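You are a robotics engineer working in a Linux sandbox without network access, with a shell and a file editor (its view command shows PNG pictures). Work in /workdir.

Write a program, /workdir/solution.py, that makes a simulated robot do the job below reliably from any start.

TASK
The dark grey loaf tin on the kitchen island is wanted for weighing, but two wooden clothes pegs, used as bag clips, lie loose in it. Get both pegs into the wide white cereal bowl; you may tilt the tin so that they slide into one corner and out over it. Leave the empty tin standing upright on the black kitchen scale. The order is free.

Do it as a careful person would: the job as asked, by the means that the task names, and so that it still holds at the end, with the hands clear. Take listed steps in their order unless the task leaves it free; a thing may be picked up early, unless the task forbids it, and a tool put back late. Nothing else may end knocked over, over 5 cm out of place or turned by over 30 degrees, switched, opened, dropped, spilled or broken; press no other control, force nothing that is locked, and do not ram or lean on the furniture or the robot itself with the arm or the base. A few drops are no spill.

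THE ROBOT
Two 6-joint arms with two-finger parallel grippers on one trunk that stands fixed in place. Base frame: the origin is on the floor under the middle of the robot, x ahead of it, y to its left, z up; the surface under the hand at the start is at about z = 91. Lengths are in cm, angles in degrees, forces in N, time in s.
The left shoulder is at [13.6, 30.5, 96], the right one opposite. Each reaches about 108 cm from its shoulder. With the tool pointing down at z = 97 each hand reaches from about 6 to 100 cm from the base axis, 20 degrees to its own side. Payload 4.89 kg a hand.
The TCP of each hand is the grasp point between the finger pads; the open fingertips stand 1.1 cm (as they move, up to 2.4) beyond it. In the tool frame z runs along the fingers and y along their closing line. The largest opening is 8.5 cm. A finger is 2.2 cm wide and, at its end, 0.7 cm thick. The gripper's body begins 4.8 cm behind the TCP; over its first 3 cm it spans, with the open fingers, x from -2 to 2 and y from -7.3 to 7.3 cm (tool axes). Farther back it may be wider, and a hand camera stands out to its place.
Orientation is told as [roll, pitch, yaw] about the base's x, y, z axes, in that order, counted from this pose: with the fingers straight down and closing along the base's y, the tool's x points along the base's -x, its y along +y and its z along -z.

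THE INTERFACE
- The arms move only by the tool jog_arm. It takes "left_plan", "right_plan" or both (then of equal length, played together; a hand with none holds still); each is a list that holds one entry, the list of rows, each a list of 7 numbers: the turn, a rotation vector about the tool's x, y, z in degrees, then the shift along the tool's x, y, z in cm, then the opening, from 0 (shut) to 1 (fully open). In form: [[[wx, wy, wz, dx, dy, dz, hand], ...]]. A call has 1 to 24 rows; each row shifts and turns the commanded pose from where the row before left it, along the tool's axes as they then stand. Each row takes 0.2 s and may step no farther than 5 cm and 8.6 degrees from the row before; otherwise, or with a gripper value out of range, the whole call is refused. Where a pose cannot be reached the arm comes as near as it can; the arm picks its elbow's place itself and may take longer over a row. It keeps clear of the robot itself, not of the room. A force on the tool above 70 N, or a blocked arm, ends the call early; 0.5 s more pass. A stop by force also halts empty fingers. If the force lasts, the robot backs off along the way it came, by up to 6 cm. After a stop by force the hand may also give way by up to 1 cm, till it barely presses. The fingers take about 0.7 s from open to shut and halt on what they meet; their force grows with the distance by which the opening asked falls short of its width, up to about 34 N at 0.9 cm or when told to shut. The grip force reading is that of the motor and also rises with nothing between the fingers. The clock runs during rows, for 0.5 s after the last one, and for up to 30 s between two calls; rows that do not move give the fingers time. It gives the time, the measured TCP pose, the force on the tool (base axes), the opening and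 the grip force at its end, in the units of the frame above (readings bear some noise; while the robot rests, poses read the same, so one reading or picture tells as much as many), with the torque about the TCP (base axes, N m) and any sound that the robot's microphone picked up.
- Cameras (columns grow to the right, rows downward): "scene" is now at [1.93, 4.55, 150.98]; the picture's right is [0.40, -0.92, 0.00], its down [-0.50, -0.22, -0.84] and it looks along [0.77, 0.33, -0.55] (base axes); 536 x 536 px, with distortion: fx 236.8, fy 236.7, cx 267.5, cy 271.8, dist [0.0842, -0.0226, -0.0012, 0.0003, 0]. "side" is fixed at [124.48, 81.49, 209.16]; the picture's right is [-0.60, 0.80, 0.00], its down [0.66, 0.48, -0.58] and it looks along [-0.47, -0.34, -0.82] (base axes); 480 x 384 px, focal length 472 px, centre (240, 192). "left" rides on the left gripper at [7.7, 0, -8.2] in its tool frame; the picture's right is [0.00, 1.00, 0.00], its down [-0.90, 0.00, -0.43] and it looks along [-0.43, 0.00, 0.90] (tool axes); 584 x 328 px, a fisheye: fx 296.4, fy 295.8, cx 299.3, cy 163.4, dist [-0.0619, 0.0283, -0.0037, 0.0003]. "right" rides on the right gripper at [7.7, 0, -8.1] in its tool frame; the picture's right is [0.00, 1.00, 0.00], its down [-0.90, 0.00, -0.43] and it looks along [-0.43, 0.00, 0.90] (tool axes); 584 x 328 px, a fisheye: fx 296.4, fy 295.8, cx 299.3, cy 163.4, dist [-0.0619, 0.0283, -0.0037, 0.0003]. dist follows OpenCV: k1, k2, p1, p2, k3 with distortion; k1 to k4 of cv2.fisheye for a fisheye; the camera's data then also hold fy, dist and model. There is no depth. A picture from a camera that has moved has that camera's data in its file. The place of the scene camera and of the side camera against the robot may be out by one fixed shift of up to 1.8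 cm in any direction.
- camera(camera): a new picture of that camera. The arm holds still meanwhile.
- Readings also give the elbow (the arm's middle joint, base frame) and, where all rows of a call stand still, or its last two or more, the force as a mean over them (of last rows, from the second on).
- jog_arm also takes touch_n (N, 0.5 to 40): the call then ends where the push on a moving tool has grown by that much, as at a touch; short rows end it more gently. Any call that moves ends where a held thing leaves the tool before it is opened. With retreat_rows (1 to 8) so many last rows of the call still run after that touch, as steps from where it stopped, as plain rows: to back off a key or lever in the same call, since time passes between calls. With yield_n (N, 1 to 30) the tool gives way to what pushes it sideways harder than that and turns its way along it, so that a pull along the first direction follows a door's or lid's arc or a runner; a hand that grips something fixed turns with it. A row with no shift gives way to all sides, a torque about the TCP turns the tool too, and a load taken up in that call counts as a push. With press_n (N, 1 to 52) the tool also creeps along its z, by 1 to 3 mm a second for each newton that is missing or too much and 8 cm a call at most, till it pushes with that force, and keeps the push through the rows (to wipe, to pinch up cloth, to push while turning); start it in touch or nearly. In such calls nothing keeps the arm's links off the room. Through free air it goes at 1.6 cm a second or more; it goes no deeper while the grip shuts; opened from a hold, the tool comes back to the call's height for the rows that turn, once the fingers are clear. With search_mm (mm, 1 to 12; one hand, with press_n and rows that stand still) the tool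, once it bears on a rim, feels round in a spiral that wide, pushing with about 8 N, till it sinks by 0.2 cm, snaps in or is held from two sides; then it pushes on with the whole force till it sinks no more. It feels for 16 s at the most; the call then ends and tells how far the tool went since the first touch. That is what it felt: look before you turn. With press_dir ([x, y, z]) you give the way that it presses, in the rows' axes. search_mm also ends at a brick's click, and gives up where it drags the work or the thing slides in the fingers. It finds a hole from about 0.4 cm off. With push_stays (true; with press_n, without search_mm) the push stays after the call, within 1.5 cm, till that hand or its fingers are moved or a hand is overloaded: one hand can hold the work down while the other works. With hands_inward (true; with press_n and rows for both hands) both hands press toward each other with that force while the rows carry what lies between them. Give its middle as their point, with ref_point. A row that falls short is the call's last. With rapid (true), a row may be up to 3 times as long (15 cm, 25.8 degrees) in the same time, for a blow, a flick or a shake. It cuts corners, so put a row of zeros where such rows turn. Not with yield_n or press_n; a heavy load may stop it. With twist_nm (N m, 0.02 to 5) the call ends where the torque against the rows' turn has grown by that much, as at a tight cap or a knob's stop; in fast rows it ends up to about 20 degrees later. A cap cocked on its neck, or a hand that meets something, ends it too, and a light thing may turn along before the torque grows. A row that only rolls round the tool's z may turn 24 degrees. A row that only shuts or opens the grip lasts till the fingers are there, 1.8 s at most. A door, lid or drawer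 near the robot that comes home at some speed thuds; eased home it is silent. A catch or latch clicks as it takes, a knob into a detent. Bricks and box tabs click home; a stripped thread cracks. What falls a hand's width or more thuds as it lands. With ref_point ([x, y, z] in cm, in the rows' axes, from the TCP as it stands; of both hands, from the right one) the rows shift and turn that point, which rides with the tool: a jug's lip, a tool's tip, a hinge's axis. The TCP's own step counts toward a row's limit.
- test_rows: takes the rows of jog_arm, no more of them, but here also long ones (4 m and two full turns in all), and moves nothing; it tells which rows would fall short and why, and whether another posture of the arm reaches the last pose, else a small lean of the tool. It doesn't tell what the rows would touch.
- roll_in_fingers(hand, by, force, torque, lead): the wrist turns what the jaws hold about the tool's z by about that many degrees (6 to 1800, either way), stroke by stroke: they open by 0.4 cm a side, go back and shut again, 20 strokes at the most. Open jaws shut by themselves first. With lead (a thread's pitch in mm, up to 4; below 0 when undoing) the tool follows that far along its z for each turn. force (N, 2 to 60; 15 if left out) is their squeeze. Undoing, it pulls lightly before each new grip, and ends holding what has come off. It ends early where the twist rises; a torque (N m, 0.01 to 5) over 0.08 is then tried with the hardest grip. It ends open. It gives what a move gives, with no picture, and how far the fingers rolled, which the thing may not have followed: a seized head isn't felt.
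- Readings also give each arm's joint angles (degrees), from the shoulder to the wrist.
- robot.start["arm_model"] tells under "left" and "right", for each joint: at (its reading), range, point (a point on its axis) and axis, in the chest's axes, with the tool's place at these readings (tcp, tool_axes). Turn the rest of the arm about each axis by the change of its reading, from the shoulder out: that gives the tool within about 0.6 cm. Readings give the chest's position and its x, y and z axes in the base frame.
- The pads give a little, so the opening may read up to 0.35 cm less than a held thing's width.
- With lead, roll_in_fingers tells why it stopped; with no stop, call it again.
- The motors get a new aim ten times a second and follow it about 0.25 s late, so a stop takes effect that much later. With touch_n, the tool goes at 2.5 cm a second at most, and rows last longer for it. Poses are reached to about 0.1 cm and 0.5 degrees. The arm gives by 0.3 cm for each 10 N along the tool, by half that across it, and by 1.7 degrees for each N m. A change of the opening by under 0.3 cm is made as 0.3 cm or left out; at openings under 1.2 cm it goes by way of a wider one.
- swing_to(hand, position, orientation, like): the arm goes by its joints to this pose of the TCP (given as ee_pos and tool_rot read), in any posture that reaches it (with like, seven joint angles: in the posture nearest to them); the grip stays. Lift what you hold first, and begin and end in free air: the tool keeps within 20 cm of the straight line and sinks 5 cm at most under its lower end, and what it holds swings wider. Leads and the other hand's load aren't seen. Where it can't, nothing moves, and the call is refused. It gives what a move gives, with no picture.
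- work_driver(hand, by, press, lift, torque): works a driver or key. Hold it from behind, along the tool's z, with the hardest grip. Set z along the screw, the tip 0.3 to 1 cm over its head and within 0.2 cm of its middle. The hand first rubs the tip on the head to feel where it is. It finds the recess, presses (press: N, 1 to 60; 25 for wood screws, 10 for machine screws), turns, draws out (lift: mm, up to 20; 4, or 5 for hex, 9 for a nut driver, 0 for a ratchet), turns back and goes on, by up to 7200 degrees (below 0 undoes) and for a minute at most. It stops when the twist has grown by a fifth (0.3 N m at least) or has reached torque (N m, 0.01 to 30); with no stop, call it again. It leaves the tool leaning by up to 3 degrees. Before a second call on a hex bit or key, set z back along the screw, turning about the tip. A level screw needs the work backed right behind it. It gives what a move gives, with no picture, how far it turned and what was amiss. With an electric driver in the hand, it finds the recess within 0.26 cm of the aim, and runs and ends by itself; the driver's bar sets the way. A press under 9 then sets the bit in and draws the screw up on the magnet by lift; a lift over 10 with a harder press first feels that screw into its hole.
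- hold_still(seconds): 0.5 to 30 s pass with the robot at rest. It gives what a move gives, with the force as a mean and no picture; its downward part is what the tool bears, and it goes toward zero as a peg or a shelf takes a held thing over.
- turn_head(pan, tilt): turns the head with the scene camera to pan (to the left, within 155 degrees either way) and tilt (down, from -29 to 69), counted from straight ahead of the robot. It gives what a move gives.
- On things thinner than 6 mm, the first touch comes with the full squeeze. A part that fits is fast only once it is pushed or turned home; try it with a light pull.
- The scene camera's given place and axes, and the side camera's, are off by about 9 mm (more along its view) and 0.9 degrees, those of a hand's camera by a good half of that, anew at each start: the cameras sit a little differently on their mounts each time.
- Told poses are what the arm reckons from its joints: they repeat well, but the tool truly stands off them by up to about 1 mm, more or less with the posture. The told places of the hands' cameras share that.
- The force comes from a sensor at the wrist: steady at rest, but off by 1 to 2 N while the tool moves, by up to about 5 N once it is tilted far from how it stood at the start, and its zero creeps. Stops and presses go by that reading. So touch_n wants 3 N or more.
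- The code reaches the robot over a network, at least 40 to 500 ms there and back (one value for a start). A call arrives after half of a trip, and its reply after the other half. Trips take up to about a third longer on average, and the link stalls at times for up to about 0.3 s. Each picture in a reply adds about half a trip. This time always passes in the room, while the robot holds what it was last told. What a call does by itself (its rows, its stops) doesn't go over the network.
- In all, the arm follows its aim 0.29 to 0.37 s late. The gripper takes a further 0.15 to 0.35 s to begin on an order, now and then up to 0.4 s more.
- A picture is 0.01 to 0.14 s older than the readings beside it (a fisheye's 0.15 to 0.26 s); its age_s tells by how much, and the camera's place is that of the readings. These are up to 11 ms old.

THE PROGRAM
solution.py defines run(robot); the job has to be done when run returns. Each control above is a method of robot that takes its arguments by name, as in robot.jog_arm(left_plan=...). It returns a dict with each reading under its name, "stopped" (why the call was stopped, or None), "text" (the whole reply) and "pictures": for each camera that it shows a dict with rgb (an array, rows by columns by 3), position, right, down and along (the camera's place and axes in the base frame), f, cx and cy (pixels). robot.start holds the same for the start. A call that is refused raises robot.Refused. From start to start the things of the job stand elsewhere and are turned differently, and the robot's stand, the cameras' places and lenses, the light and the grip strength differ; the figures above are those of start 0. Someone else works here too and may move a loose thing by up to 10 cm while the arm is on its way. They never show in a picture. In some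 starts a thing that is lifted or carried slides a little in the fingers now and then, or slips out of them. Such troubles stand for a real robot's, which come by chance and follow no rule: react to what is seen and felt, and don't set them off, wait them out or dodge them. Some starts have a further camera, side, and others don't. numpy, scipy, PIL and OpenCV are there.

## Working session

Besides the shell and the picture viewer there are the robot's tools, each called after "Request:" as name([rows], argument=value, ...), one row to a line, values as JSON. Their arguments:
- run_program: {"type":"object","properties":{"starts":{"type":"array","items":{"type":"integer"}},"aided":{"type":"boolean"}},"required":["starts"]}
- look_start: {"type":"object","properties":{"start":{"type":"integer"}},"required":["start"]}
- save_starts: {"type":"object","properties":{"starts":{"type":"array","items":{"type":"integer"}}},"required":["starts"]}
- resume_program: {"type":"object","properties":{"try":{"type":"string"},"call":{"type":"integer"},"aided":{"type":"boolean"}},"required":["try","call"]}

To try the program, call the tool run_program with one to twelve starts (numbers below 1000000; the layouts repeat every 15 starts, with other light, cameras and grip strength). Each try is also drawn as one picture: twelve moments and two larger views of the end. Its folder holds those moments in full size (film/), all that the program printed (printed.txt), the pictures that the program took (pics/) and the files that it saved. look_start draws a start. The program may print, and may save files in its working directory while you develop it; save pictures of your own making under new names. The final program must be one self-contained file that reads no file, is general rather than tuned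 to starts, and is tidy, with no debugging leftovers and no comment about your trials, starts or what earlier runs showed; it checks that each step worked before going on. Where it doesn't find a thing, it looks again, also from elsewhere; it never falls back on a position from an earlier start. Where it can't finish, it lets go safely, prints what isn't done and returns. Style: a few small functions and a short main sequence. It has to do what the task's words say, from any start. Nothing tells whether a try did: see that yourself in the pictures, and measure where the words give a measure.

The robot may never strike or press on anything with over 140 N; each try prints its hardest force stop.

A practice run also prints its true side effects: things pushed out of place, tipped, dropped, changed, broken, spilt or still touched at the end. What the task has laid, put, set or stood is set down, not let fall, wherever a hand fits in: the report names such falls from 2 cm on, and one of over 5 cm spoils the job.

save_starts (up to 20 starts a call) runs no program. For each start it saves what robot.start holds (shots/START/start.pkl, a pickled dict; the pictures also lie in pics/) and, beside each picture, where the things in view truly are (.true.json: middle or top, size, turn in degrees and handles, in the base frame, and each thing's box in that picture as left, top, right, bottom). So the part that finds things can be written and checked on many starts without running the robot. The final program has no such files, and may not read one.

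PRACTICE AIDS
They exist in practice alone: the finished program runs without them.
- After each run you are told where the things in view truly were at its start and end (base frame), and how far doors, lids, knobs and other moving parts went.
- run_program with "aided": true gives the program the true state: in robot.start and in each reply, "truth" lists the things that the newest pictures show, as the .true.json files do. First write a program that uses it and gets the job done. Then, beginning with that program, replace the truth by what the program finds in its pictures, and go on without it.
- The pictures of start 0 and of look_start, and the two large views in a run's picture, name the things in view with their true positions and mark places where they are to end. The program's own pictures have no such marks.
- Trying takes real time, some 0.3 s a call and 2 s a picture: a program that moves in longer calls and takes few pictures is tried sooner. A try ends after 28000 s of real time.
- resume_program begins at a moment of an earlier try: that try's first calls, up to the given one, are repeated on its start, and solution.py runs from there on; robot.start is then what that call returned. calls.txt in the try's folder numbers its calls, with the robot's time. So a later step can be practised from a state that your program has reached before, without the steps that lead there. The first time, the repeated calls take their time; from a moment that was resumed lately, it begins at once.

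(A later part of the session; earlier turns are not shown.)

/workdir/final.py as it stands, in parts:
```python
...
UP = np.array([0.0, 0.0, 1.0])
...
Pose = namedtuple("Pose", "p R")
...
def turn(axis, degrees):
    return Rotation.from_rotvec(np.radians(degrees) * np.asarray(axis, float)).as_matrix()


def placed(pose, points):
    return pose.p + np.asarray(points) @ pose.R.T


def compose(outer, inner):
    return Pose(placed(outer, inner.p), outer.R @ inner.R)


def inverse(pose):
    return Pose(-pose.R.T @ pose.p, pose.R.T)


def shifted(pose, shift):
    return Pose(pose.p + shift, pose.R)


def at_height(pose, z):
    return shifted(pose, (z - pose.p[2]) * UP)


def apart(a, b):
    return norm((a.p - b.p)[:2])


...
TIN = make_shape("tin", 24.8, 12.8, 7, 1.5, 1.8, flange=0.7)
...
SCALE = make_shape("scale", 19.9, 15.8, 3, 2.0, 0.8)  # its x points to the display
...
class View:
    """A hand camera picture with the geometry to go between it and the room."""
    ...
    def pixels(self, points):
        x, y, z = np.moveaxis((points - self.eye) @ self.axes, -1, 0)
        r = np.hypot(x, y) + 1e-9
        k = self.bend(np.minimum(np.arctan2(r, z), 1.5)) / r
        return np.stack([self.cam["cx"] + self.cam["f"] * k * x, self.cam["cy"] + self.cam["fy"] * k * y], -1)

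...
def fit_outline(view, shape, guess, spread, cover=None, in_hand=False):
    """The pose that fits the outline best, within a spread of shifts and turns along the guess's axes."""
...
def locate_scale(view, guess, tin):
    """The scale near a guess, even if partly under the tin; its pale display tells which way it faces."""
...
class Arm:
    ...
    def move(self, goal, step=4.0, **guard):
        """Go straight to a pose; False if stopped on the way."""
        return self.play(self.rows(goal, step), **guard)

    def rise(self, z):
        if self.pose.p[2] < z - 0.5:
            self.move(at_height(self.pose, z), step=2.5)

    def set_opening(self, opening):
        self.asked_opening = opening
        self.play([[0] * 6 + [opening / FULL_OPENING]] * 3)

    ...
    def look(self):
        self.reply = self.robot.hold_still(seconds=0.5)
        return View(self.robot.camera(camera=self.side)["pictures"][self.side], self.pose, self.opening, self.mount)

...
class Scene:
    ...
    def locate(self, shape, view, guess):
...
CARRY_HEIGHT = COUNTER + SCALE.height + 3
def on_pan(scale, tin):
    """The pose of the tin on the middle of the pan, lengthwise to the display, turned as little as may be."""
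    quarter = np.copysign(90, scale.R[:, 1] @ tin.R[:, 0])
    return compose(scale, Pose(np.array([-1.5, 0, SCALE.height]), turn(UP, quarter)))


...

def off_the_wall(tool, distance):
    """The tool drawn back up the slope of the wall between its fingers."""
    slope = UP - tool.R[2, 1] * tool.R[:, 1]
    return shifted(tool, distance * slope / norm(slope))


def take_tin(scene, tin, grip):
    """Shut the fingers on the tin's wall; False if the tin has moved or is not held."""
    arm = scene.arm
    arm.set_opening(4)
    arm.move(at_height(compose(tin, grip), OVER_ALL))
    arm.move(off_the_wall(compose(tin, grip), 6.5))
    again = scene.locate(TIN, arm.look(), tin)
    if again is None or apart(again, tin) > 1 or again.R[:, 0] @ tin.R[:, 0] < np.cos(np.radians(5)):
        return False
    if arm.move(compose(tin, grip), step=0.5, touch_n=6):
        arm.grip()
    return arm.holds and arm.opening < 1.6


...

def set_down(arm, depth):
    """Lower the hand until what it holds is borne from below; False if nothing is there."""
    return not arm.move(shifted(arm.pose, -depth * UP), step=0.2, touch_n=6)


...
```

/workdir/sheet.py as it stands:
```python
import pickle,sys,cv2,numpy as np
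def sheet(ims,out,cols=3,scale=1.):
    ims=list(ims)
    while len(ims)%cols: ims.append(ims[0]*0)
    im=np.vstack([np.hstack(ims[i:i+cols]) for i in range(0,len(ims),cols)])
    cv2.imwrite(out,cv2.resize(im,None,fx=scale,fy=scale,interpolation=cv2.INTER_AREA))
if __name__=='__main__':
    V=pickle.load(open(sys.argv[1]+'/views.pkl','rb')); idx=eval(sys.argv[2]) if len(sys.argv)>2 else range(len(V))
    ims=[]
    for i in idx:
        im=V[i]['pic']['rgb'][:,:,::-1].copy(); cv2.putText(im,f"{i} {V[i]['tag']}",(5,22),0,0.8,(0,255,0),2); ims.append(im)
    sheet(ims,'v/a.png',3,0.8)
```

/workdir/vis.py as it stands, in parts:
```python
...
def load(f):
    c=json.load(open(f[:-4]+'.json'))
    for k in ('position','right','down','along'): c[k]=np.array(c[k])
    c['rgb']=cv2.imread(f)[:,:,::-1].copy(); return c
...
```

Request:
run_program(starts=[100,101,102])

```text
start 100: the program ran to its end; ended at 222 s after 128 calls; force stops 0; side effects: none; picture: runs/008_start100/film.png
truly, at the start (base frame, cm): clothes peg middle [65.8, 31.7, 91.9], turned 135.0 degrees; cereal bowl middle [60.7, 10.7, 94.1], turned 39.0 degrees; clothes peg middle [72.9, 38.8, 91.9], turned 135.0 degrees; loaf tin middle [69.4, 35.3, 94.5], turned -135.0 degrees; kitchen scale pan top [100.3, 43.9, 94.0], turned -135.0 degrees; radio crank middle [43.8, -5.9, 102.1], turned to -0.0 degrees (shut 0.0, open 360.0); crank weather radio middle [46.2, -3.5, 95.8], turned -135.0 degrees; radio switch middle [43.5, 0.0, 94.3], turned to -0.0 degrees (shut 0.0, open 30.0); radio band dial middle [40.1, -3.3, 94.0], turned to 0.0 degrees (shut 0.0, open 120.0); nickel coin middle [61.3, -23.3, 91.1], turned -137.0 degrees
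truly, at the end (base frame, cm): clothes peg middle [61.4, 11.6, 92.1], turned 134.0 degrees; cereal bowl middle [60.7, 10.7, 94.1], turned 39.0 degrees; clothes peg middle [59.9, 9.9, 92.1], turned 135.0 degrees; loaf tin middle [101.2, 44.3, 97.5], turned -134.0 degrees; kitchen scale pan top [100.3, 43.9, 94.0], turned -135.0 degrees; kitchen scale tare button middle [89.9, 47.0, 94.1], slid to -0.0 (shut 0.0, open 0.2); coffee mill crank middle [112.8, 56.1, 105.9], turned to -0.0 degrees (shut 0.0, open 360.0); kitchen scale middle [99.1, 45.2, 92.5], turned -135.0 degrees; radio crank middle [43.8, -5.9, 102.1], turned to -0.0 degrees (shut 0.0, open 360.0); coffee mill middle [119.6, 61.4, 100.3], turned -135.0 degrees; grey pastry board middle [114.6, 24.0, 91.6], turned 139.0 degrees; grounds cup middle [118.6, 62.4, 94.1], turned 135.0 degrees; nickel coin middle [61.3, -23.3, 91.1], turned -137.0 degrees; penny coin middle [63.9, -26.5, 91.1], turned 155.0 degrees
truly, parts that move: radio crank turns from 0 (shut) to 360 (open) degrees: -0 at the start, -0 to -0 on the way, -0 at the end; radio switch turns from 0 (shut) to 30 (open) degrees: -0 at the start, -0 to -0 on the way, -0 at the end; radio band dial turns from 0 (shut) to 120 (open) degrees: 0 at the start, 0 to 0 on the way, 0 at the end; kitchen scale tare button slides from 0 (shut) to 2 (open) mm: -0 at the start, -0 to -0 on the way, -0 at the end; coffee mill crank turns from 0 (shut) to 360 (open) degrees: -0 at the start, -0 to -0 on the way, -0 at the end
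Done: both pegs lie in the bowl and the empty tin stands on the scale.

start 101: the program ran to its end; ended at 209 s after 170 calls; force stops 0; side effects: none; picture: runs/008_start101/film.png
truly, at the start (base frame, cm): clothes peg middle [70.1, 34.5, 91.9], turned 135.0 degrees; cereal bowl middle [69.4, 6.4, 94.1], turned -136.0 degrees; clothes peg middle [77.2, 41.6, 91.9], turned 135.0 degrees; loaf tin middle [73.7, 38.0, 94.5], turned -135.0 degrees; kitchen scale pan top [104.7, 46.7, 94.0], turned -135.0 degrees; radio crank middle [48.1, -3.1, 102.1], turned to -0.0 degrees (shut 0.0, open 360.0); radio band dial middle [44.4, -0.5, 94.0], turned to 0.0 degrees (shut 0.0, open 120.0); crank weather radio middle [50.5, -0.7, 95.8], turned -135.0 degrees; radio switch middle [47.8, 2.8, 94.3], turned to -0.0 degrees (shut 0.0, open 30.0)
truly, at the end (base frame, cm): clothes peg middle [70.1, 7.3, 92.1], turned 136.0 degrees; cereal bowl middle [69.4, 6.4, 94.1], turned -136.0 degrees; clothes peg middle [68.8, 5.7, 92.1], turned 141.0 degrees; loaf tin middle [103.5, 46.9, 97.5], turned -135.0 degrees; kitchen scale pan top [104.7, 46.7, 94.0], turned -135.0 degrees; kitchen scale tare button middle [94.2, 49.8, 94.1], slid to -0.0 (shut 0.0, open 0.2); coffee mill crank middle [117.1, 58.9, 105.9], turned to -0.0 degrees (shut 0.0, open 360.0); kitchen scale middle [103.4, 47.9, 92.5], turned -135.0 degrees; coffee mill middle [123.9, 64.2, 100.3], turned -135.0 degrees; grey pastry board middle [118.9, 26.7, 91.6], turned 139.0 degrees; grounds cup middle [122.9, 65.2, 94.1], turned 135.0 degrees; radio crank middle [48.1, -3.1, 102.1], turned to -0.0 degrees (shut 0.0, open 360.0)
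truly, parts that move: radio crank turns from 0 (shut) to 360 (open) degrees: -0 at the start, -0 to -0 on the way, -0 at the end; radio band dial turns from 0 (shut) to 120 (open) degrees: 0 at the start, 0 to 0 on the way, 0 at the end; radio switch turns from 0 (shut) to 30 (open) degrees: -0 at the start, -0 to -0 on the way, -0 at the end; kitchen scale tare button slides from 0 (shut) to 2 (open) mm: -0 at the start, -0 to -0 on the way, -0 at the end; coffee mill crank turns from 0 (shut) to 360 (open) degrees: -0 at the start, -0 to -0 on the way, -0 at the end
Done: both pegs lie in the bowl and the empty tin stands on the scale.

start 102: the program ran to its end; ended at 169 s after 133 calls; force stops 0; side effects: none; picture: runs/008_start102/film.png
truly, at the start (base frame, cm): clothes peg middle [76.9, 20.6, 91.9], turned 135.0 degrees; cereal bowl middle [64.6, 7.8, 94.1], turned -140.0 degrees; clothes peg middle [84.0, 27.7, 91.9], turned 135.0 degrees; loaf tin middle [80.5, 24.2, 94.5], turned -135.0 degrees; kitchen scale pan top [111.4, 32.8, 94.0], turned -135.0 degrees; radio crank middle [54.9, -17.0, 102.1], turned to -0.0 degrees (shut 0.0, open 360.0); radio band dial middle [51.2, -14.4, 94.0], turned to 0.0 degrees (shut 0.0, open 120.0); radio switch middle [54.6, -11.1, 94.3], turned to -0.0 degrees (shut 0.0, open 30.0); crank weather radio middle [57.3, -14.6, 95.8], turned -135.0 degrees; nickel coin middle [61.3, -23.3, 91.1], turned -137.0 degrees
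truly, at the end (base frame, cm): clothes peg middle [65.4, 8.8, 92.3], turned 135.0 degrees; cereal bowl middle [64.6, 7.8, 94.1], turned -140.0 degrees; clothes peg middle [64.0, 7.1, 92.1], turned 136.0 degrees; loaf tin middle [111.9, 32.9, 97.5], turned -136.0 degrees; kitchen scale pan top [111.4, 32.8, 94.0], turned -135.0 degrees; kitchen scale tare button middle [101.0, 35.9, 94.1], slid to -0.0 (shut 0.0, open 0.2); coffee mill crank middle [123.9, 45.0, 105.9], turned to -0.0 degrees (shut 0.0, open 360.0); kitchen scale middle [110.2, 34.1, 92.5], turned -135.0 degrees; coffee mill middle [130.7, 50.3, 100.3], turned -135.0 degrees; grounds cup middle [129.7, 51.3, 94.1], turned 135.0 degrees; radio crank middle [54.9, -17.0, 102.1], turned to -0.0 degrees (shut 0.0, open 360.0); grey pastry board middle [125.7, 12.9, 91.6], turned 139.0 degrees; radio band dial middle [51.2, -14.4, 94.0], turned to 0.0 degrees (shut 0.0, open 120.0); crank weather radio middle [57.3, -14.6, 95.8], turned -135.0 degrees; radio switch middle [54.6, -11.1, 94.3], turned to -0.0 degrees (shut 0.0, open 30.0)
truly, parts that move: radio crank turns from 0 (shut) to 360 (open) degrees: -0 at the start, -0 to -0 on the way, -0 at the end; radio band dial turns from 0 (shut) to 120 (open) degrees: 0 at the start, 0 to 0 on the way, 0 at the end; radio switch turns from 0 (shut) to 30 (open) degrees: -0 at the start, -0 to -0 on the way, -0 at the end; kitchen scale tare button slides from 0 (shut) to 2 (open) mm: -0 at the start, -0 to -0 on the way, -0 at the end; coffee mill crank turns from 0 (shut) to 360 (open) degrees: -0 at the start, -0 to -0 on the way, -0 at the end
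Stopped, as a place is out of reach. Not done: the empty tin upright onto the scale.
```

```bash
cd /workdir && cut -c1-190 runs/008_start100/log.txt; echo; grep -n -A200 wall_grip runs/008_start101/log.txt | cut -c1-170; echo;  tail -22 runs/008_start102/log.txt | cut -c1-170
```

```text
play 2.7 9  [40.91, 43.43, 118.22] [0.0, 0.0, 0.0] F [0.2, -0.5, -0.6] op 8.53 el 102.0 
play 5.7 3  [40.9, 43.43, 118.22] [0.0, 0.0, 0.0] F [0.2, -0.3, -0.6] op 0.0 el 102.0 
play 9.7 12  [74.98, 38.46, 126.42] [0.1, -0.1, -90.1] F [0.3, -0.6, 0.1] op 0.0 el 26.9 
LOOK 0 look_at F [0.1, 0.1, 0.2]
play 16.0 12  [61.46, 9.96, 126.24] [0.1, -0.1, -0.1] F [0.1, -0.1, -0.2] op 0.0 el 44.2 
LOOK 1 look_at F [0.1, 0.0, 0.1]
play 24.4 12  [87.7, 43.47, 124.31] [19.8, 0.6, -89.9] F [0.1, -0.9, -0.1] op 0.0 el 29.9 
LOOK 2 look_at F [0.2, -0.5, 0.0]
play 30.9 10  [72.27, 9.87, 126.09] [4.6, -2.3, -90.0] F [0.0, 0.6, 0.2] op 0.0 el 19.9 
LOOK 3 look_at F [0.6, 0.0, -0.1]
   = calibrate  [-0.11  0.07  0.74  0.18 -0.11 -0.49]
   = fit_outline ['bowl'] P([60.62 10.91 91.  ] yaw-90 tilt0) q0.95 s0.52
   = fit_outline ['bowl'] P([60.74 10.75 91.  ] yaw0 tilt0) q0.91 s1.00
   = fit_outline ['bowl'] P([123.82  49.61  91.  ] yaw-90 tilt0) q0.43 s1.00
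   = fit_outline ['bowl'] P([60.66 10.7  91.  ] yaw-90 tilt0) q0.96 s1.00
play 38.5 12  [61.69, 10.72, 114.92] [0.1, 0.0, 0.1] F [0.5, 0.1, -0.2] op 0.0 el 67.5 
LOOK 4 look_at F [0.7, 0.1, -0.3]
   = fit_outline ['bowl'] P([60.77 10.73 91.  ] yaw-90 tilt0) q0.87 s1.00
   = contents ['bowl'] []
   = fit_outline ['tin'] P([69.35 35.26 91.  ] yaw-135 tilt0) q0.82 s1.00
   = fit_outline ['tin'] P([69.38 35.28 91.  ] yaw45 tilt0) q0.73 s1.00
   = fit_outline ['tin'] P([69.37 35.22 91.  ] yaw-135 tilt0) q0.72 s1.00
   = fit_outline ['tin'] P([44.82  1.03 91.  ] yaw-148 tilt0) q0.30 s1.00
play 46.6 7  [70.2, 34.45, 115.05] [-0.1, -0.2, -45.0] F [0.3, 0.1, -0.4] op 0.0 el 66.0 
LOOK 5 look_at F [0.3, 0.1, -0.5]
   = fit_outline ['tin'] P([69.38 35.2  91.  ] yaw-135 tilt0) q0.83 s1.00
   = fit_outline ['tin'] P([67.34 35.18 94.  ] yaw-135 tilt0) q0.53 s1.00
   = fit_outline ['tin'] P([69.42 35.18 91.07] yaw-135 tilt1) q0.83 s1.00
   = contents ['tin'] [P([72.8  38.83 92.3 ] yaw135 tilt0) l7.1 w1.5 a9.2, P([65.74 31.77 92.3 ] yaw134 tilt0) l7.1 w1.5 a9.4]
play 53.1 3  [70.2, 34.41, 115.04] [0.0, -0.1, -44.9] F [0.2, 0.0, -0.6] op 3.4 el 66.0 
play 54.6 2  [72.79, 38.82, 112.03] [0.0, -0.2, -44.9] F [0.5, 0.2, -0.7] op 3.4 el 66.0 
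play 56.4 3  [72.7, 38.88, 102.97] [0.2, 0.4, -45.5] F [0.1, 0.3, 0.0] op 3.4 el 77.7 
LOOK 6 pick_peg F [0.4, 0.3, 0.0]
   = single_pegs  [P([72.88 38.8  92.3 ] yaw135 tilt0)]
play 62.9 15 {'touch_n': 5} [72.84, 38.71, 95.56] [0.0, 0.1, -45.0] F [0.4, 0.3, -0.1] op 3.4 el 84.6 
play 65.7 12 {'touch_n': 4} [72.89, 38.72, 93.69] [-0.1, 0.1, -45.0] F [0.4, -0.1, 0.9] op 3.4 el 86.0 STOP
play 67.0 1  [72.97, 38.75, 94.0] [-0.3, -0.4, -45.0] F [0.8, -0.1, -0.8] op 3.4 el 85.7 
play 69.5 3  [72.96, 38.74, 94.0] [-0.3, -0.3, -45.0] F [0.7, 0.1, -0.8] op 1.25 el 85.7 
play 71.4 4  [72.88, 38.73, 103.02] [-0.3, -0.3, -45.0] F [0.0, 0.6, -0.4] op 1.25 el 77.5 
   = pick_peg  True
play 74.7 8  [59.96, 9.86, 102.92] [0.1, 0.1, -44.9] F [0.5, 0.9, -0.4] op 1.25 el 85.4 
LOOK 7 lay_peg F [0.3, 0.9, -0.4]
   = fit_outline ['bowl'] P([60.85 10.75 91.  ] yaw-90 tilt0) q0.76 s0.73
play 80.9 13 {'touch_n': 5} [59.96, 9.85, 96.67] [0.0, 0.1, -44.9] F [-0.4, 0.3, -0.5] op 1.25 el 91.4 
play 84.0 16 {'touch_n': 4} [59.95, 9.86, 94.21] [0.0, 0.1, -44.9] F [0.2, 0.5, 0.3] op 1.25 el 93.4 STOP
play 86.2 3  [59.95, 9.85, 94.21] [0.0, 0.1, -44.9] F [0.1, 0.5, -0.1] op 2.12 el 93.4 
   = lay_peg  None
play 88.9 8  [59.94, 9.86, 111.95] [0.1, -0.1, -44.9] F [0.3, 0.9, -0.2] op 2.12 el 74.3 
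play 91.8 6  [61.81, 10.72, 114.99] [0.1, -0.1, -0.1] F [0.2, 0.2, -0.4] op 2.12 el 67.4 
LOOK 8 look_at F [0.1, 0.3, -0.6]
   = fit_outline ['bowl'] P([60.76 10.75 91.  ] yaw-90 tilt0) q0.87 s1.00
   = contents ['bowl'] [P([59.78 10.02 92.3 ] yaw135 tilt0) l6.6 w1.3 a6.7]
play 97.3 7  [70.19, 34.45, 114.99] [0.0, -0.3, -45.1] F [-0.3, 0.4, -0.3] op 2.12 el 66.2 
LOOK 9 look_at F [-0.3, 0.2, -0.3]
   = fit_outline ['tin'] P([69.38 35.23 91.  ] yaw-135 tilt0) q0.83 s1.00
   = fit_outline ['tin'] P([67.32 35.2  94.  ] yaw-135 tilt0) q0.53 s1.00
   = fit_outline ['tin'] P([69.33 35.29 91.08] yaw-135 tilt1) q0.83 s1.00
   = contents ['tin'] [P([65.75 31.76 92.3 ] yaw135 tilt0) l7.1 w1.6 a9.2]
play 103.7 3  [70.18, 34.4, 114.99] [0.1, -0.2, -45.0] F [-0.3, 0.4, -0.1] op 3.4 el 66.2 
play 105.3 2  [65.76, 31.78, 111.97] [-0.3, 0.0, -45.0] F [0.3, 0.3, -1.0] op 3.4 el 77.9 
play 107.0 3  [65.76, 31.77, 103.0] [0.2, 0.3, -45.0] F [0.5, 0.5, -0.4] op 3.4 el 89.1 
LOOK 10 pick_peg F [0.5, 0.5, -0.2]
   = single_pegs  [P([65.83 31.73 92.3 ] yaw135 tilt0)]
play 113.5 15 {'touch_n': 5} [65.9, 31.67, 95.5] [-0.1, -0.1, -45.0] F [0.0, 0.8, -0.1] op 3.4 el 96.1 
play 116.2 12 {'touch_n': 4} [65.85, 31.74, 93.72] [-0.1, -0.1, -45.0] F [0.3, 0.2, 0.1] op 3.4 el 97.6 STOP
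play 117.7 1  [65.86, 31.74, 94.02] [-0.1, -0.1, -45.0] F [0.4, 0.3, -0.3] op 3.4 el 97.4 
play 120.1 3  [65.87, 31.74, 94.01] [-0.1, -0.1, -45.0] F [0.4, 0.3, -0.3] op 1.25 el 97.4 
play 122.0 4  [65.78, 31.74, 103.03] [-0.1, -0.1, -45.0] F [0.1, 0.8, -0.4] op 1.25 el 89.1 
   = pick_peg  True
play 124.8 6  [61.56, 11.5, 102.95] [0.2, 0.0, -45.0] F [-0.1, 0.5, -0.3] op 1.25 el 84.4 
LOOK 11 lay_peg F [-0.1, 0.6, -0.6]
   = fit_outline ['bowl'] P([60.83 10.78 91.  ] yaw-90 tilt0) q0.80 s0.72
play 131.0 13 {'touch_n': 5} [61.64, 11.53, 96.59] [0.2, 0.0, -45.0] F [0.4, 0.2, -0.1] op 1.25 el 90.5 
play 133.8 16 {'touch_n': 4} [61.59, 11.56, 94.75] [0.2, 0.0, -45.0] F [0.0, 1.1, 0.0] op 1.25 el 92.0 STOP
play 136.0 3  [61.59, 11.56, 94.75] [0.2, 0.0, -45.0] F [0.2, 0.9, -0.1] op 2.12 el 92.0 
   = lay_peg  None
play 138.7 7  [61.63, 11.66, 112.04] [-0.2, 0.1, -45.0] F [0.1, 0.4, -1.2] op 2.12 el 72.8 
play 141.6 6  [61.88, 10.82, 114.84] [-0.1, 0.0, 0.0] F [-0.2, 0.5, -0.6] op 2.12 el 67.6 
LOOK 12 look_at F [-0.1, 0.2, -0.3]
   = fit_outline ['bowl'] P([60.79 10.77 91.  ] yaw-90 tilt0) q0.86 s1.00
   = contents ['bowl'] [P([61.32 11.66 92.3 ] yaw133 tilt0) l6.8 w1.4 a7.2, P([59.79 10.07 92.3 ] yaw135 tilt0) l6.6 w1.3 a6.9]
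play 147.1 7  [70.2, 34.39, 115.01] [-0.2, 0.0, -45.0] F [-0.4, 0.6, -1.2] op 2.12 el 65.8 
LOOK 13 look_at F [0.2, 0.3, -0.7]
   = fit_outline ['tin'] P([69.37 35.24 91.  ] yaw-135 tilt0) q0.83 s1.00
   = fit_outline ['tin'] P([67.32 35.2  94.  ] yaw-135 tilt0) q0.53 s1.00
   = fit_outline ['tin'] P([69.41 35.24 91.02] yaw-135 tilt1) q0.82 s1.00
   = contents ['tin'] []
play 152.7 1  [70.19, 34.37, 115.01] [-0.1, 0.0, -44.9] F [0.1, 0.4, -0.7] op 2.12 el 65.8 
LOOK 14 look_at F [0.2, 0.4, -0.9]
   = fit_outline ['tin'] P([69.38 35.25 91.  ] yaw-135 tilt0) q0.82 s1.00
   = fit_outline ['tin'] P([67.36 35.21 94.  ] yaw-135 tilt0) q0.53 s1.00
   = fit_outline ['tin'] P([69.46 35.21 91.02] yaw-135 tilt1) q0.82 s1.00
   = stands_on_pan  False
   = fit_outline ['scale'] P([98.93 45.13 91.  ] yaw-45 tilt0) q0.88 s0.81
   = fit_outline ['scale'] P([73.48 39.46 91.  ] yaw45 tilt0) q0.49 s1.00
   = fit_outline ['scale'] P([98.95 45.1  91.  ] yaw-45 tilt0) q0.93 s0.93
   = fit_outline ['scale'] P([101.19  17.26  91.  ] yaw-41 tilt0) q0.38 s0.78
play 164.8 12  [91.72, 44.75, 113.63] [13.9, 14.8, -133.2] F [-0.3, -0.3, -0.1] op 2.12 el 41.7 
LOOK 15 look_at F [-0.2, 0.3, -0.1]
   = fit_outline ['scale'] P([98.96 45.05 91.  ] yaw-45 tilt0) q0.94 s1.00
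   = locate_scale  P([98.96 45.05 91.  ] yaw135 tilt0)
   = wall_grip  P([ 1.   -5.8   5.55] yaw-167 tilt41)
play 170.5 3  [91.71, 44.75, 113.59] [14.0, 14.8, -133.1] F [-0.2, 0.0, -0.3] op 4.0 el 41.8 
play 173.9 7  [64.7, 38.63, 112.11] [21.0, 36.0, -122.2] F [0.6, -0.9, 0.6] op 4.0 el 112.7 
play 176.5 3  [63.18, 40.01, 102.77] [21.3, 36.3, -122.0] F [1.1, -0.6, 0.2] op 4.0 el 124.0 
LOOK 16 take_tin F [1.1, -0.6, 0.2]
   = fit_outline ['tin'] P([69.27 35.09 91.  ] yaw-135 tilt0) q0.68 s0.60
   = fit_outline ['tin'] P([72.19 33.04 94.  ] yaw-134 tilt0) q0.49 s0.55
   = fit_outline ['tin'] P([69.61 35.28 91.04] yaw-141 tilt9) q0.69 s0.61
play 184.2 14 {'touch_n': 6} [64.49, 38.64, 96.44] [21.3, 36.3, -122.0] F [0.3, -0.8, 0.7] op 4.0 el 125.7 
play 186.9 3  [64.5, 38.64, 96.48] [20.7, 36.0, -122.4] F [0.9, -1.2, 2.3] op 1.07 el 125.4 
   = take_tin  True
play 188.7 3  [64.51, 38.68, 102.51] [21.1, 35.9, -122.3] F [0.6, -1.3, -3.7] op 1.07 el 121.7 
LOOK 17 carry_tin F [0.5, -1.3, -3.9]
   = fit_outline ['tin'] P([68.8  35.81 97.49] yaw-135 tilt3) q0.78 s0.39
play 194.2 8  [81.82, 43.23, 102.47] [21.6, 36.2, -121.9] F [0.2, -0.8, -3.7] op 1.07 el 94.7 
LOOK 18 carry_tin F [0.0, -0.4, -3.6]
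   = fit_outline ['tin'] P([85.45 40.   97.69] yaw-132 tilt5) q0.73 s0.37
play 199.5 7  [96.4, 47.23, 102.36] [21.4, 36.1, -121.5] F [0.2, -1.2, -2.7] op 1.07 el 63.4 
LOOK 19 carry_tin F [0.2, -0.8, -3.1]
   = fit_outline ['tin'] P([100.67  43.96  97.15] yaw-133 tilt2) q0.73 s0.39
   = fit_outline ['scale'] P([98.94 45.08 91.  ] yaw135 tilt0) q1.00 s0.27
   = locate_scale  P([98.94 45.08 91.  ] yaw135 tilt0)
   = carry_tin  True
play 207.0 31 {'touch_n': 6} [96.44, 47.38, 99.48] [21.1, 36.2, -121.7] F [0.0, -1.7, -1.5] op 1.07 el 65.1 STOP
   = set_down  True
play 209.1 3  [96.44, 47.4, 99.49] [21.1, 36.2, -121.7] F [0.4, -1.0, 0.3] op 4.0 el 65.1 
play 211.3 5  [95.12, 48.66, 105.66] [21.0, 36.2, -121.7] F [0.3, -0.8, -0.1] op 4.0 el 64.1 
play 213.1 3  [95.13, 48.75, 112.01] [21.0, 36.2, -121.7] F [0.2, -0.7, -0.4] op 4.0 el 57.9 
play 219.6 12  [94.3, 43.05, 119.88] [17.8, -18.0, -45.2] F [-0.2, -0.1, -0.7] op 4.0 el 26.3 
LOOK 20 look_at F [-0.3, -0.3, -0.3]
   = fit_outline ['tin'] P([104.53  44.38  91.  ] yaw-134 tilt0) q0.51 s1.00
   = fit_outline ['tin'] P([101.19  44.17  94.  ] yaw-134 tilt0) q0.67 s1.00
   = fit_outline ['tin'] P([101.13  44.19  94.  ] yaw-134 tilt1) q0.68 s1.00
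   = stands_on_pan  True

102:   = wall_grip  P([ 1.   -5.8   5.55] yaw-167 tilt41)
103-play 129.5 3  [94.4, 47.17, 113.03] [17.3, 18.8, -132.4] F [-0.4, -1.0, -0.2] op 4.0 el 41.8 
104-play 131.6 7  [68.95, 41.29, 111.99] [21.8, 36.1, -121.8] F [-1.0, 0.1, 0.6] op 4.0 el 108.0 
105-play 132.9 3  [67.48, 42.58, 102.8] [20.9, 36.1, -122.4] F [-1.3, 0.1, 1.1] op 4.0 el 118.0 
106-LOOK 16 take_tin F [-1.3, 0.1, 1.0]
107-   = fit_outline ['tin'] P([73.66 37.74 91.  ] yaw-135 tilt0) q0.73 s0.59
108-   = fit_outline ['tin'] P([69.8  38.48 94.  ] yaw-137 tilt0) q0.60 s0.45
109-   = fit_outline ['tin'] P([73.77 37.81 91.  ] yaw-136 tilt3) q0.76 s0.60
110-play 138.9 14 {'touch_n': 6} [68.83, 41.32, 96.57] [20.8, 36.0, -122.4] F [-1.3, 0.1, 1.1] op 4.0 el 119.3 
111-play 140.8 3  [68.85, 41.29, 96.61] [20.8, 36.1, -122.5] F [0.1, -0.9, 2.6] op 1.03 el 119.3 
112-   = take_tin  True
113-play 142.1 3  [68.87, 41.39, 102.52] [21.0, 36.0, -122.3] F [-1.3, -0.1, -3.2] op 1.03 el 115.8 
114-LOOK 17 carry_tin F [-1.2, 0.1, -3.1]
115-   = fit_outline ['tin'] P([72.63 38.55 94.47] yaw-137 tilt11) q0.72 s0.49
116-play 146.2 8  [86.27, 45.89, 106.4] [21.6, 36.2, -122.8] F [-1.1, -0.3, -3.2] op 1.03 el 83.9 
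117-LOOK 18 carry_tin F [-1.3, 0.1, -3.3]
118-   = fit_outline ['tin'] P([88.83 42.91 99.32] yaw-137 tilt13) q0.72 s0.46
119-play 150.0 7  [101.91, 49.78, 105.63] [20.9, 36.0, -123.1] F [-1.4, -1.0, -3.7] op 1.03 el 44.0 
120-LOOK 19 carry_tin F [-1.3, -0.3, -3.0]
121-   = fit_outline ['tin'] P([105.2   46.79  97.91] yaw-137 tilt11) q0.70 s0.48
122-   = fit_outline ['scale'] P([103.34  47.74  91.  ] yaw134 tilt0) q0.99 s0.26
123-   = locate_scale  P([103.34  47.74  91.  ] yaw134 tilt0)
124-   = carry_tin  True
125-play 158.8 31 {'touch_n': 6} [101.87, 49.92, 101.09] [21.7, 35.9, -122.6] F [-1.9, -0.2, -0.6] op 1.03 el 48.7 STOP
126-   = set_down  True
127-play 160.4 3  [101.95, 49.94, 101.11] [20.8, 35.8, -123.1] F [-1.1, 0.1, 1.1] op 4.05 el 47.6 
128-play 162.2 5  [100.61, 51.3, 107.29] [20.8, 35.8, -123.1] F [-1.2, 0.2, 0.5] op 4.05 el 46.3 
129-play 163.2 2  [100.58, 51.31, 112.04] [20.8, 35.8, -123.1] F [-1.2, -0.2, 0.8] op 4.05 el 40.2 
130-play 166.9 12  [97.41, 45.53, 119.93] [23.8, -18.9, -51.1] F [-0.3, -1.1, -0.2] op 4.05 el 22.2 
131-LOOK 20 look_at F [-0.8, -1.3, -0.4]
132-   = fit_outline ['tin'] P([110.44  46.4   91.  ] yaw-137 tilt0) q0.43 s1.00
133-   = fit_outline ['tin'] P([106.99  46.22  94.  ] yaw-135 tilt0) q0.61 s1.00
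134-   = fit_outline ['tin'] P([107.5   46.49  93.55] yaw-137 tilt2) q0.65 s1.00
135-   = stands_on_pan  False
136-play 173.2 12  [94.4, 47.06, 112.87] [16.9, 19.1, -133.6] F [-0.4, -0.7, 0.0] op 4.05 el 42.2 
137-LOOK 21 look_at F [-0.3, -1.0, -0.1]
138-   = fit_outline ['scale'] P([103.43  47.78  91.  ] yaw135 tilt0) q0.99 s0.36
139-   = locate_scale  P([103.43  47.78  91.  ] yaw135 tilt0)
140:   = wall_grip  P([ 1.   -5.8   5.55] yaw-167 tilt41)
141-play 176.0 3  [94.42, 47.1, 112.8] [17.0, 19.0, -133.5] F [-0.4, -1.0, -0.1] op 4.05 el 42.1 
142-play 177.5 4  [102.18, 49.59, 112.02] [21.1, 35.8, -122.3] F [-1.3, -0.1, 0.7] op 4.05 el 33.9 
143-play 178.8 2  [100.91, 51.01, 105.72] [21.2, 35.9, -122.2] F [-1.2, 0.2, 1.0] op 4.05 el 47.2 
144-LOOK 22 take_tin F [-1.2, 0.1, 1.1]
145-   = fit_outline ['tin'] P([110.29  46.12  91.  ] yaw-136 tilt0) q0.58 s0.65
146-   = fit_outline ['tin'] P([106.95  46.2   94.  ] yaw-136 tilt0) q0.67 s0.59
147-   = fit_outline ['tin'] P([108.22  46.36  93.33] yaw-139 tilt9) q0.65 s0.65
148-play 184.7 13 {'touch_n': 6} [102.18, 49.58, 99.6] [21.5, 36.2, -122.5] F [-1.1, 0.2, 1.2] op 4.05 el 48.8 
149-play 186.6 3  [102.2, 49.59, 99.59] [21.5, 36.3, -122.6] F [-0.2, 0.2, 1.4] op 1.08 el 48.7 
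150-   = take_tin  True
151-play 187.7 2  [102.23, 49.64, 102.48] [21.0, 36.2, -122.9] F [-0.9, -0.1, -3.4] op 1.08 el 46.0 
152-LOOK 23 carry_tin F [-0.8, -0.1, -3.1]
153-   = fit_outline ['tin'] P([108.03  46.51  96.43] yaw-138 tilt5) q0.75 s0.43
154-play 190.7 2  [98.64, 49.78, 104.02] [21.2, 36.2, -121.9] F [-1.1, -0.2, -2.9] op 1.08 el 56.0 
155-LOOK 24 carry_tin F [-1.1, -0.2, -3.0]
156-   = fit_outline ['tin'] P([104.97  46.97  97.63] yaw-137 tilt6) q0.72 s0.45
157-   = fit_outline ['scale'] P([103.4   47.87  91.  ] yaw135 tilt0) q0.99 s0.24
158-   = locate_scale  P([103.4   47.87  91.  ] yaw135 tilt0)
159-   = carry_tin  True
160-play 199.5 31 {'touch_n': 6} [98.66, 49.9, 99.57] [21.4, 36.3, -121.9] F [-1.2, -1.1, -0.2] op 1.08 el 59.3 STOP
161-   = set_down  True
162-play 201.2 3  [98.75, 49.95, 99.57] [21.4, 36.3, -121.9] F [-1.2, -0.4, 1.0] op 3.96 el 59.0 
163-play 202.9 5  [97.43, 51.27, 105.79] [21.4, 36.3, -121.9] F [-1.0, 0.2, 0.2] op 3.96 el 58.1 
164-play 204.3 3  [97.42, 51.29, 111.93] [21.4, 36.2, -121.9] F [-1.3, 0.0, 0.6] op 3.96 el 51.6 
165-play 208.1 12  [97.29, 45.74, 119.77] [23.5, -19.2, -50.1] F [-0.4, -1.2, -0.1] op 3.96 el 23.1 
166-LOOK 25 look_at F [-0.6, -1.3, -0.5]
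167-   = fit_outline ['tin'] P([107.03  46.61  91.  ] yaw-135 tilt0) q0.47 s1.00
168-   = fit_outline ['tin'] P([103.64  46.78  94.  ] yaw-135 tilt0) q0.61 s1.00
169-   = fit_outline ['tin'] P([103.61  46.97  93.52] yaw-134 tilt3) q0.64 s1.00
170-   = stands_on_pan  True

play 144.3 3  [75.64, 27.69, 102.49] [21.0, 35.9, -122.4] F [-2.4, -0.6, -2.7] op 0.99 el 99.4 
LOOK 17 carry_tin F [-2.5, -0.4, -2.8]
   = fit_outline ['tin'] P([80.71 24.31 96.47] yaw45 tilt1) q0.78 s0.45
play 148.6 8  [92.94, 32.7, 103.12] [21.5, 36.0, -122.9] F [-3.2, -0.4, -1.6] op 0.99 el 68.2 
LOOK 18 carry_tin F [-3.0, -0.3, -1.8]
   = fit_outline ['tin'] P([96.79 29.52 98.02] yaw45 tilt5) q0.68 s0.42
play 152.6 6  [107.31, 36.22, 102.72] [21.5, 36.0, -122.9] F [-3.0, -0.8, -2.1] op 0.99 el 16.5 
LOOK 19 carry_tin F [-2.8, -0.4, -2.7]
   = fit_outline ['tin'] P([112.17  32.87  96.97] yaw43 tilt2) q0.71 s0.45
   = fit_outline ['scale'] P([110.19  33.99  91.  ] yaw134 tilt0) q1.00 s0.27
   = locate_scale  P([110.19  33.99  91.  ] yaw134 tilt0)
   = carry_tin  True
play 159.4 31 {'touch_n': 6} [107.37, 36.3, 99.54] [21.7, 36.1, -122.8] F [-2.9, -0.5, 0.9] op 1.04 el 22.1 STOP
   = set_down  True
play 161.2 3  [107.39, 36.3, 99.55] [21.3, 35.7, -123.1] F [-1.9, -0.5, 2.1] op 4.0 el 20.9 
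play 163.0 5  [106.02, 37.68, 105.79] [21.3, 35.7, -123.1] F [-1.8, -0.4, 1.6] op 4.0 el 21.1 
play 164.4 3  [105.91, 37.61, 110.95] [21.4, 35.8, -123.1] F [-2.1, 0.1, 1.2] op 4.0 el 1.2 
!! ['left hand out of reach, approached as far as the arm can: row 3 (row 3: joint 3 at its end (1 is at the shoulder); short by 1.0 cm and 0.0 degrees)']
play 167.4 3  [105.91, 37.6, 110.99] [21.4, 35.8, -123.1] F [-2.2, 0.0, 1.2] op 4.0 el 1.2 
play 168.8 5  [105.18, 38.23, 113.45] [21.8, 36.2, -122.9] F [-2.3, -0.3, 1.8] op 4.0 el 4.0 
!! ['left hand out of reach, approached as far as the arm can: row 3 (row 3: joint 3 at its end (1 is at the shoulder); short by 1.3 cm and 0.0 degrees)']
   = put_back  None
```

```bash
cd /workdir && cat > t6.py <<'EOF'
import pickle,sys
from final import *
from sheet import sheet
np.set_printoptions(suppress=True,precision=2,linewidth=200)
ims=[]
for d,idx in (('runs/008_start100',[17,18,19]),('runs/008_start101',[17,18,19])):
    V=pickle.load(open(d+'/views.pkl','rb'))
    grip=Pose(np.array([1,-5.8,5.55]),turn([1,0,0],17)@turn([0,1,0],38)@np.diag([-1,1,-1])); hold=inverse(grip)
    for i in idx:
        v=V[i]; w=View(v['pic'],Pose(*v['pose']),v['opening'],v['mount'])
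        f=fit_outline(w,TIN,compose(w.tool,hold),[2.5,.5,1.5,10,10,3],in_hand=True); hold=compose(inverse(w.tool),f.pose)
        im=np.clip((v['pic']['rgb'][:,:,::-1]/255.)**0.7*255,0,255).astype(np.uint8).copy()
        im=cv2.resize(im,None,fx=2,fy=2)
        for P,c in ((compose(w.tool,inverse(grip)),(0,255,0)),(f.pose,(0,0,255))):
            for x in w.pixels(placed(P,np.r_[TIN.rim,TIN.foot[:96]+0.4*UP])): cv2.circle(im,tuple(np.round(2*x).astype(int).tolist()),2,c,-1)
        ims.append(im[:,350:1100])
sheet(ims,'v/a.png',3,.8)
EOF
python3 t6.py
```

```text
(no output)
```

View /workdir/v/a.png

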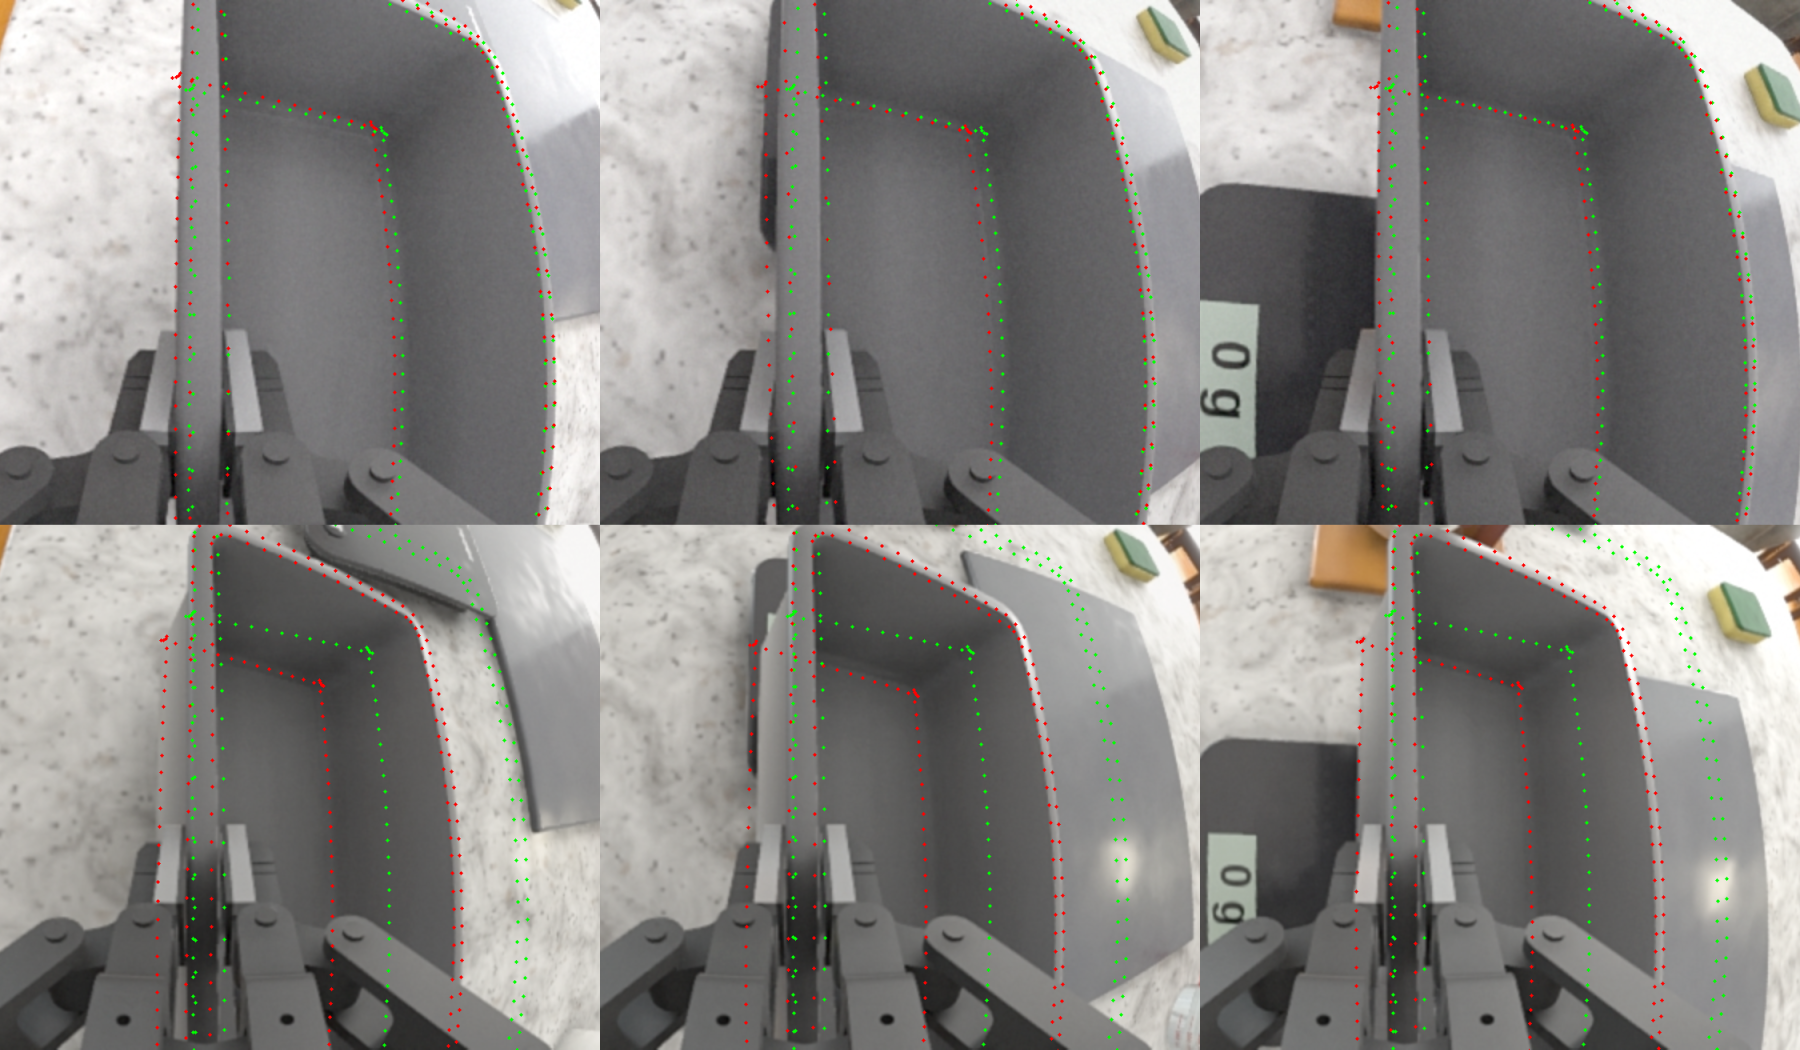

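```bash
cd /workdir && python3 - <<'EOF'
s=open('final.py').read()
a=s.index('def off_the_wall'); b=s.index('def set_down')
s=s[:a]+'''def way_out(tool):
    """Two poses that lead away from a grip: up the slope of the wall between the fingers, then backward."""
    slope = UP - tool.R[2, 1] * tool.R[:, 1]
    above = shifted(tool, 6.5 * slope / norm(slope))
    return above, shifted(above, -10 * tool.R[:, 2])


def take_tin(scene, tin, grip):
    """Shut the fingers on the tin's wall; False if the tin has moved or is not held."""
    arm = scene.arm
    arm.set_opening(4)
    for pose in reversed(way_out(compose(tin, grip))):
        arm.move(pose)
    again = scene.locate(TIN, arm.look(), tin)
    if again is None or apart(again, tin) > 1 or again.R[:, 0] @ tin.R[:, 0] < np.cos(np.radians(5)):
        return False
    if arm.move(compose(tin, grip), step=0.5, touch_n=6):
        arm.grip()
    return arm.holds and arm.opening < 1.6


def carry_tin(scene, grip):
    """Bring the tin over the pan in stages, lifting it by what it sinks in the fingers; False if that fails."""
    arm = scene.arm
    arm.rise(CARRY_HEIGHT + grip.p[2])
    for _ in range(8):
        view = arm.look()
        if not arm.holds:
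            return False
        tin = compose(view.tool, inverse(grip))
        hanging = fit_outline(view, TIN, tin, [2.5, 0.5, 2.5, 18, 12, 3], in_hand=True).pose
        scene.known[TIN.name] = hanging
        goal = on_pan(scene.known[SCALE.name], tin)
        if apart(tin, goal) < 1:
            scale = scene.locate(SCALE, view, scene.known[SCALE.name])
            if scale is None or apart(tin, on_pan(scale, tin)) < 1:
                return scale is not None
            goal = on_pan(scale, tin)
        sag = max(0, tin.p[2] - placed(hanging, TIN.foot)[:, 2].min())
        if sag > 1:
            arm.rise(CARRY_HEIGHT + grip.p[2] + sag)
        stage = Pose(tin.p + (goal.p - tin.p) * min(1, 18 / apart(tin, goal)), goal.R)
        arm.move(compose(at_height(stage, CARRY_HEIGHT + sag), grip), step=2.5)
    return False


'''+s[b:]
s=s.replace('''    arm.set_opening(4)
    arm.move(off_the_wall(arm.pose, 6.5), step=1.5)
''','''    arm.set_opening(4)
    for pose in way_out(arm.pose):
        arm.move(pose, step=2)
''')
open('final.py','w').write(s)
EOF
cat > t7.py <<'EOF'
import pickle,glob
from final import *
np.set_printoptions(suppress=True,precision=2,linewidth=200)
M=pickle.load(open('mounts.pkl','rb'))
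grip=Pose(np.array([1,-5.8,5.55]),turn([1,0,0],17)@turn([0,1,0],38)@np.diag([-1,1,-1]))
for d in sorted(M):
    V=pickle.load(open(d+'/views.pkl','rb')); line=''
    for v in V:
        if v['tag'] in('held','midway','overscale'):
            w=View(v['pic'],Pose(*v['pose']),v['opening'],M[d]); t=v['truth']['loaf tin'][0]
            tin=compose(w.tool,inverse(grip)); f=fit_outline(w,TIN,tin,[2.5,.5,2.5,18,12,3],in_hand=True)
            sag=tin.p[2]-placed(f.pose,TIN.foot)[:,2].min()
            line+=' | sag %.1f true sunk %.1f tilt %d q%.2f'%(sag,tin.p[2]+3.5-t['centre'][2],t['tilt'],f.quality)
            if v['tag']=='overscale':
                t=v['truth']['kitchen scale'][0]; p=np.array(t['centre'])-1.5*UP; e=[]
                for sh in ([0,0,0],[7,7,0],[-7,7,0],[7,-7,0],[-7,-7,0]):
                    S=locate_scale(w,Pose(p+sh,turn(UP,135)),f.pose); e.append(-1 if S is None else norm(S.p-p))
                line+=' %s'%np.array(e)
    print(d[-7:],line)
EOF
python3 t7.py; cat final.py dev_tail.py > solution.py
```

```text
start12  | sag 0.8 true sunk 0.3 tilt 2 q0.81 | sag 1.0 true sunk 0.3 tilt 2 q0.74 | sag 0.7 true sunk 0.3 tilt 2 q0.75 [0.12 0.16 0.14 0.16 0.13]
_start7  | sag 0.5 true sunk 0.3 tilt 1 q0.79 | sag 0.7 true sunk 0.2 tilt 1 q0.71 | sag 0.5 true sunk 0.2 tilt 1 q0.74 [0.17 0.17 0.17 0.18 0.17]
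_start1  | sag 0.8 true sunk 0.3 tilt 2 q0.81 | sag 1.7 true sunk 0.9 tilt 4 q0.69 | sag 2.5 true sunk 1.8 tilt 5 q0.67 [0.06 0.03 0.05 0.05 0.06]
start10  | sag 0.6 true sunk 0.2 tilt 2 q0.81 | sag 0.4 true sunk 0.2 tilt 2 q0.70 | sag 0.5 true sunk 0.2 tilt 2 q0.68 [0.15 0.17 0.16 0.15 0.15]
start11  | sag 0.5 true sunk 0.2 tilt 1 q0.82 | sag 0.1 true sunk 0.2 tilt 2 q0.72 | sag 0.6 true sunk 0.2 tilt 2 q0.76 [0.04 0.03 0.04 0.04 0.06]
start13  | sag 0.5 true sunk 0.2 tilt 1 q0.80 | sag 1.7 true sunk 0.9 tilt 4 q0.71 | sag 1.9 true sunk 0.9 tilt 4 q0.70 [0.16 0.08 0.16 0.2  0.2 ]
start14  | sag 2.4 true sunk 1.4 tilt 6 q0.81 | sag 2.2 true sunk 1.4 tilt 5 q0.71 | sag 2.4 true sunk 1.4 tilt 5 q0.68 [0.13 0.11 0.08 0.06 0.12]
_start2  | sag 0.8 true sunk 0.2 tilt 2 q0.83 | sag 0.5 true sunk 0.3 tilt 1 q0.67 | sag 0.6 true sunk 0.3 tilt 1 q0.70 [0.14 0.06 0.14 0.14 0.15]
_start3  | sag 0.2 true sunk 0.2 tilt 2 q0.79 | sag 0.2 true sunk 0.2 tilt 2 q0.68 | sag 0.7 true sunk 0.3 tilt 2 q0.67 [0.2  0.16 0.21 0.17 0.16]
_start4  | sag 0.9 true sunk 0.3 tilt 3 q0.84 | sag 0.4 true sunk 0.3 tilt 2 q0.72 | sag 0.9 true sunk 0.4 tilt 3 q0.75 [0.15 0.14 0.13 0.13 0.14]
_start5  | sag 0.1 true sunk 0.1 tilt 0 q0.78 | sag 0.3 true sunk 0.1 tilt 0 q0.66 | sag 0.2 true sunk 0.0 tilt 0 q0.72 [0.13 0.13 0.12 0.15 0.13]
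_start6  | sag 0.3 true sunk 0.0 tilt 0 q0.77 | sag 0.2 true sunk 0.0 tilt 1 q0.71 | sag 0.6 true sunk 0.0 tilt 1 q0.68 [0.25 0.18 0.26 0.2  0.2 ]
_start8  | sag 0.8 true sunk 0.2 tilt 2 q0.82 | sag 0.7 true sunk 0.2 tilt 2 q0.72 | sag 0.6 true sunk 0.2 tilt 2 q0.73 [0.27 0.28 0.28 0.27 0.27]
_start9  | sag 0.3 true sunk 0.1 tilt 1 q0.80 | sag 0.3 true sunk 0.2 tilt 1 q0.68 | sag 2.0 true sunk 1.7 tilt 4 q0.69 [0.13 0.12 0.12 0.12 0.13]
```

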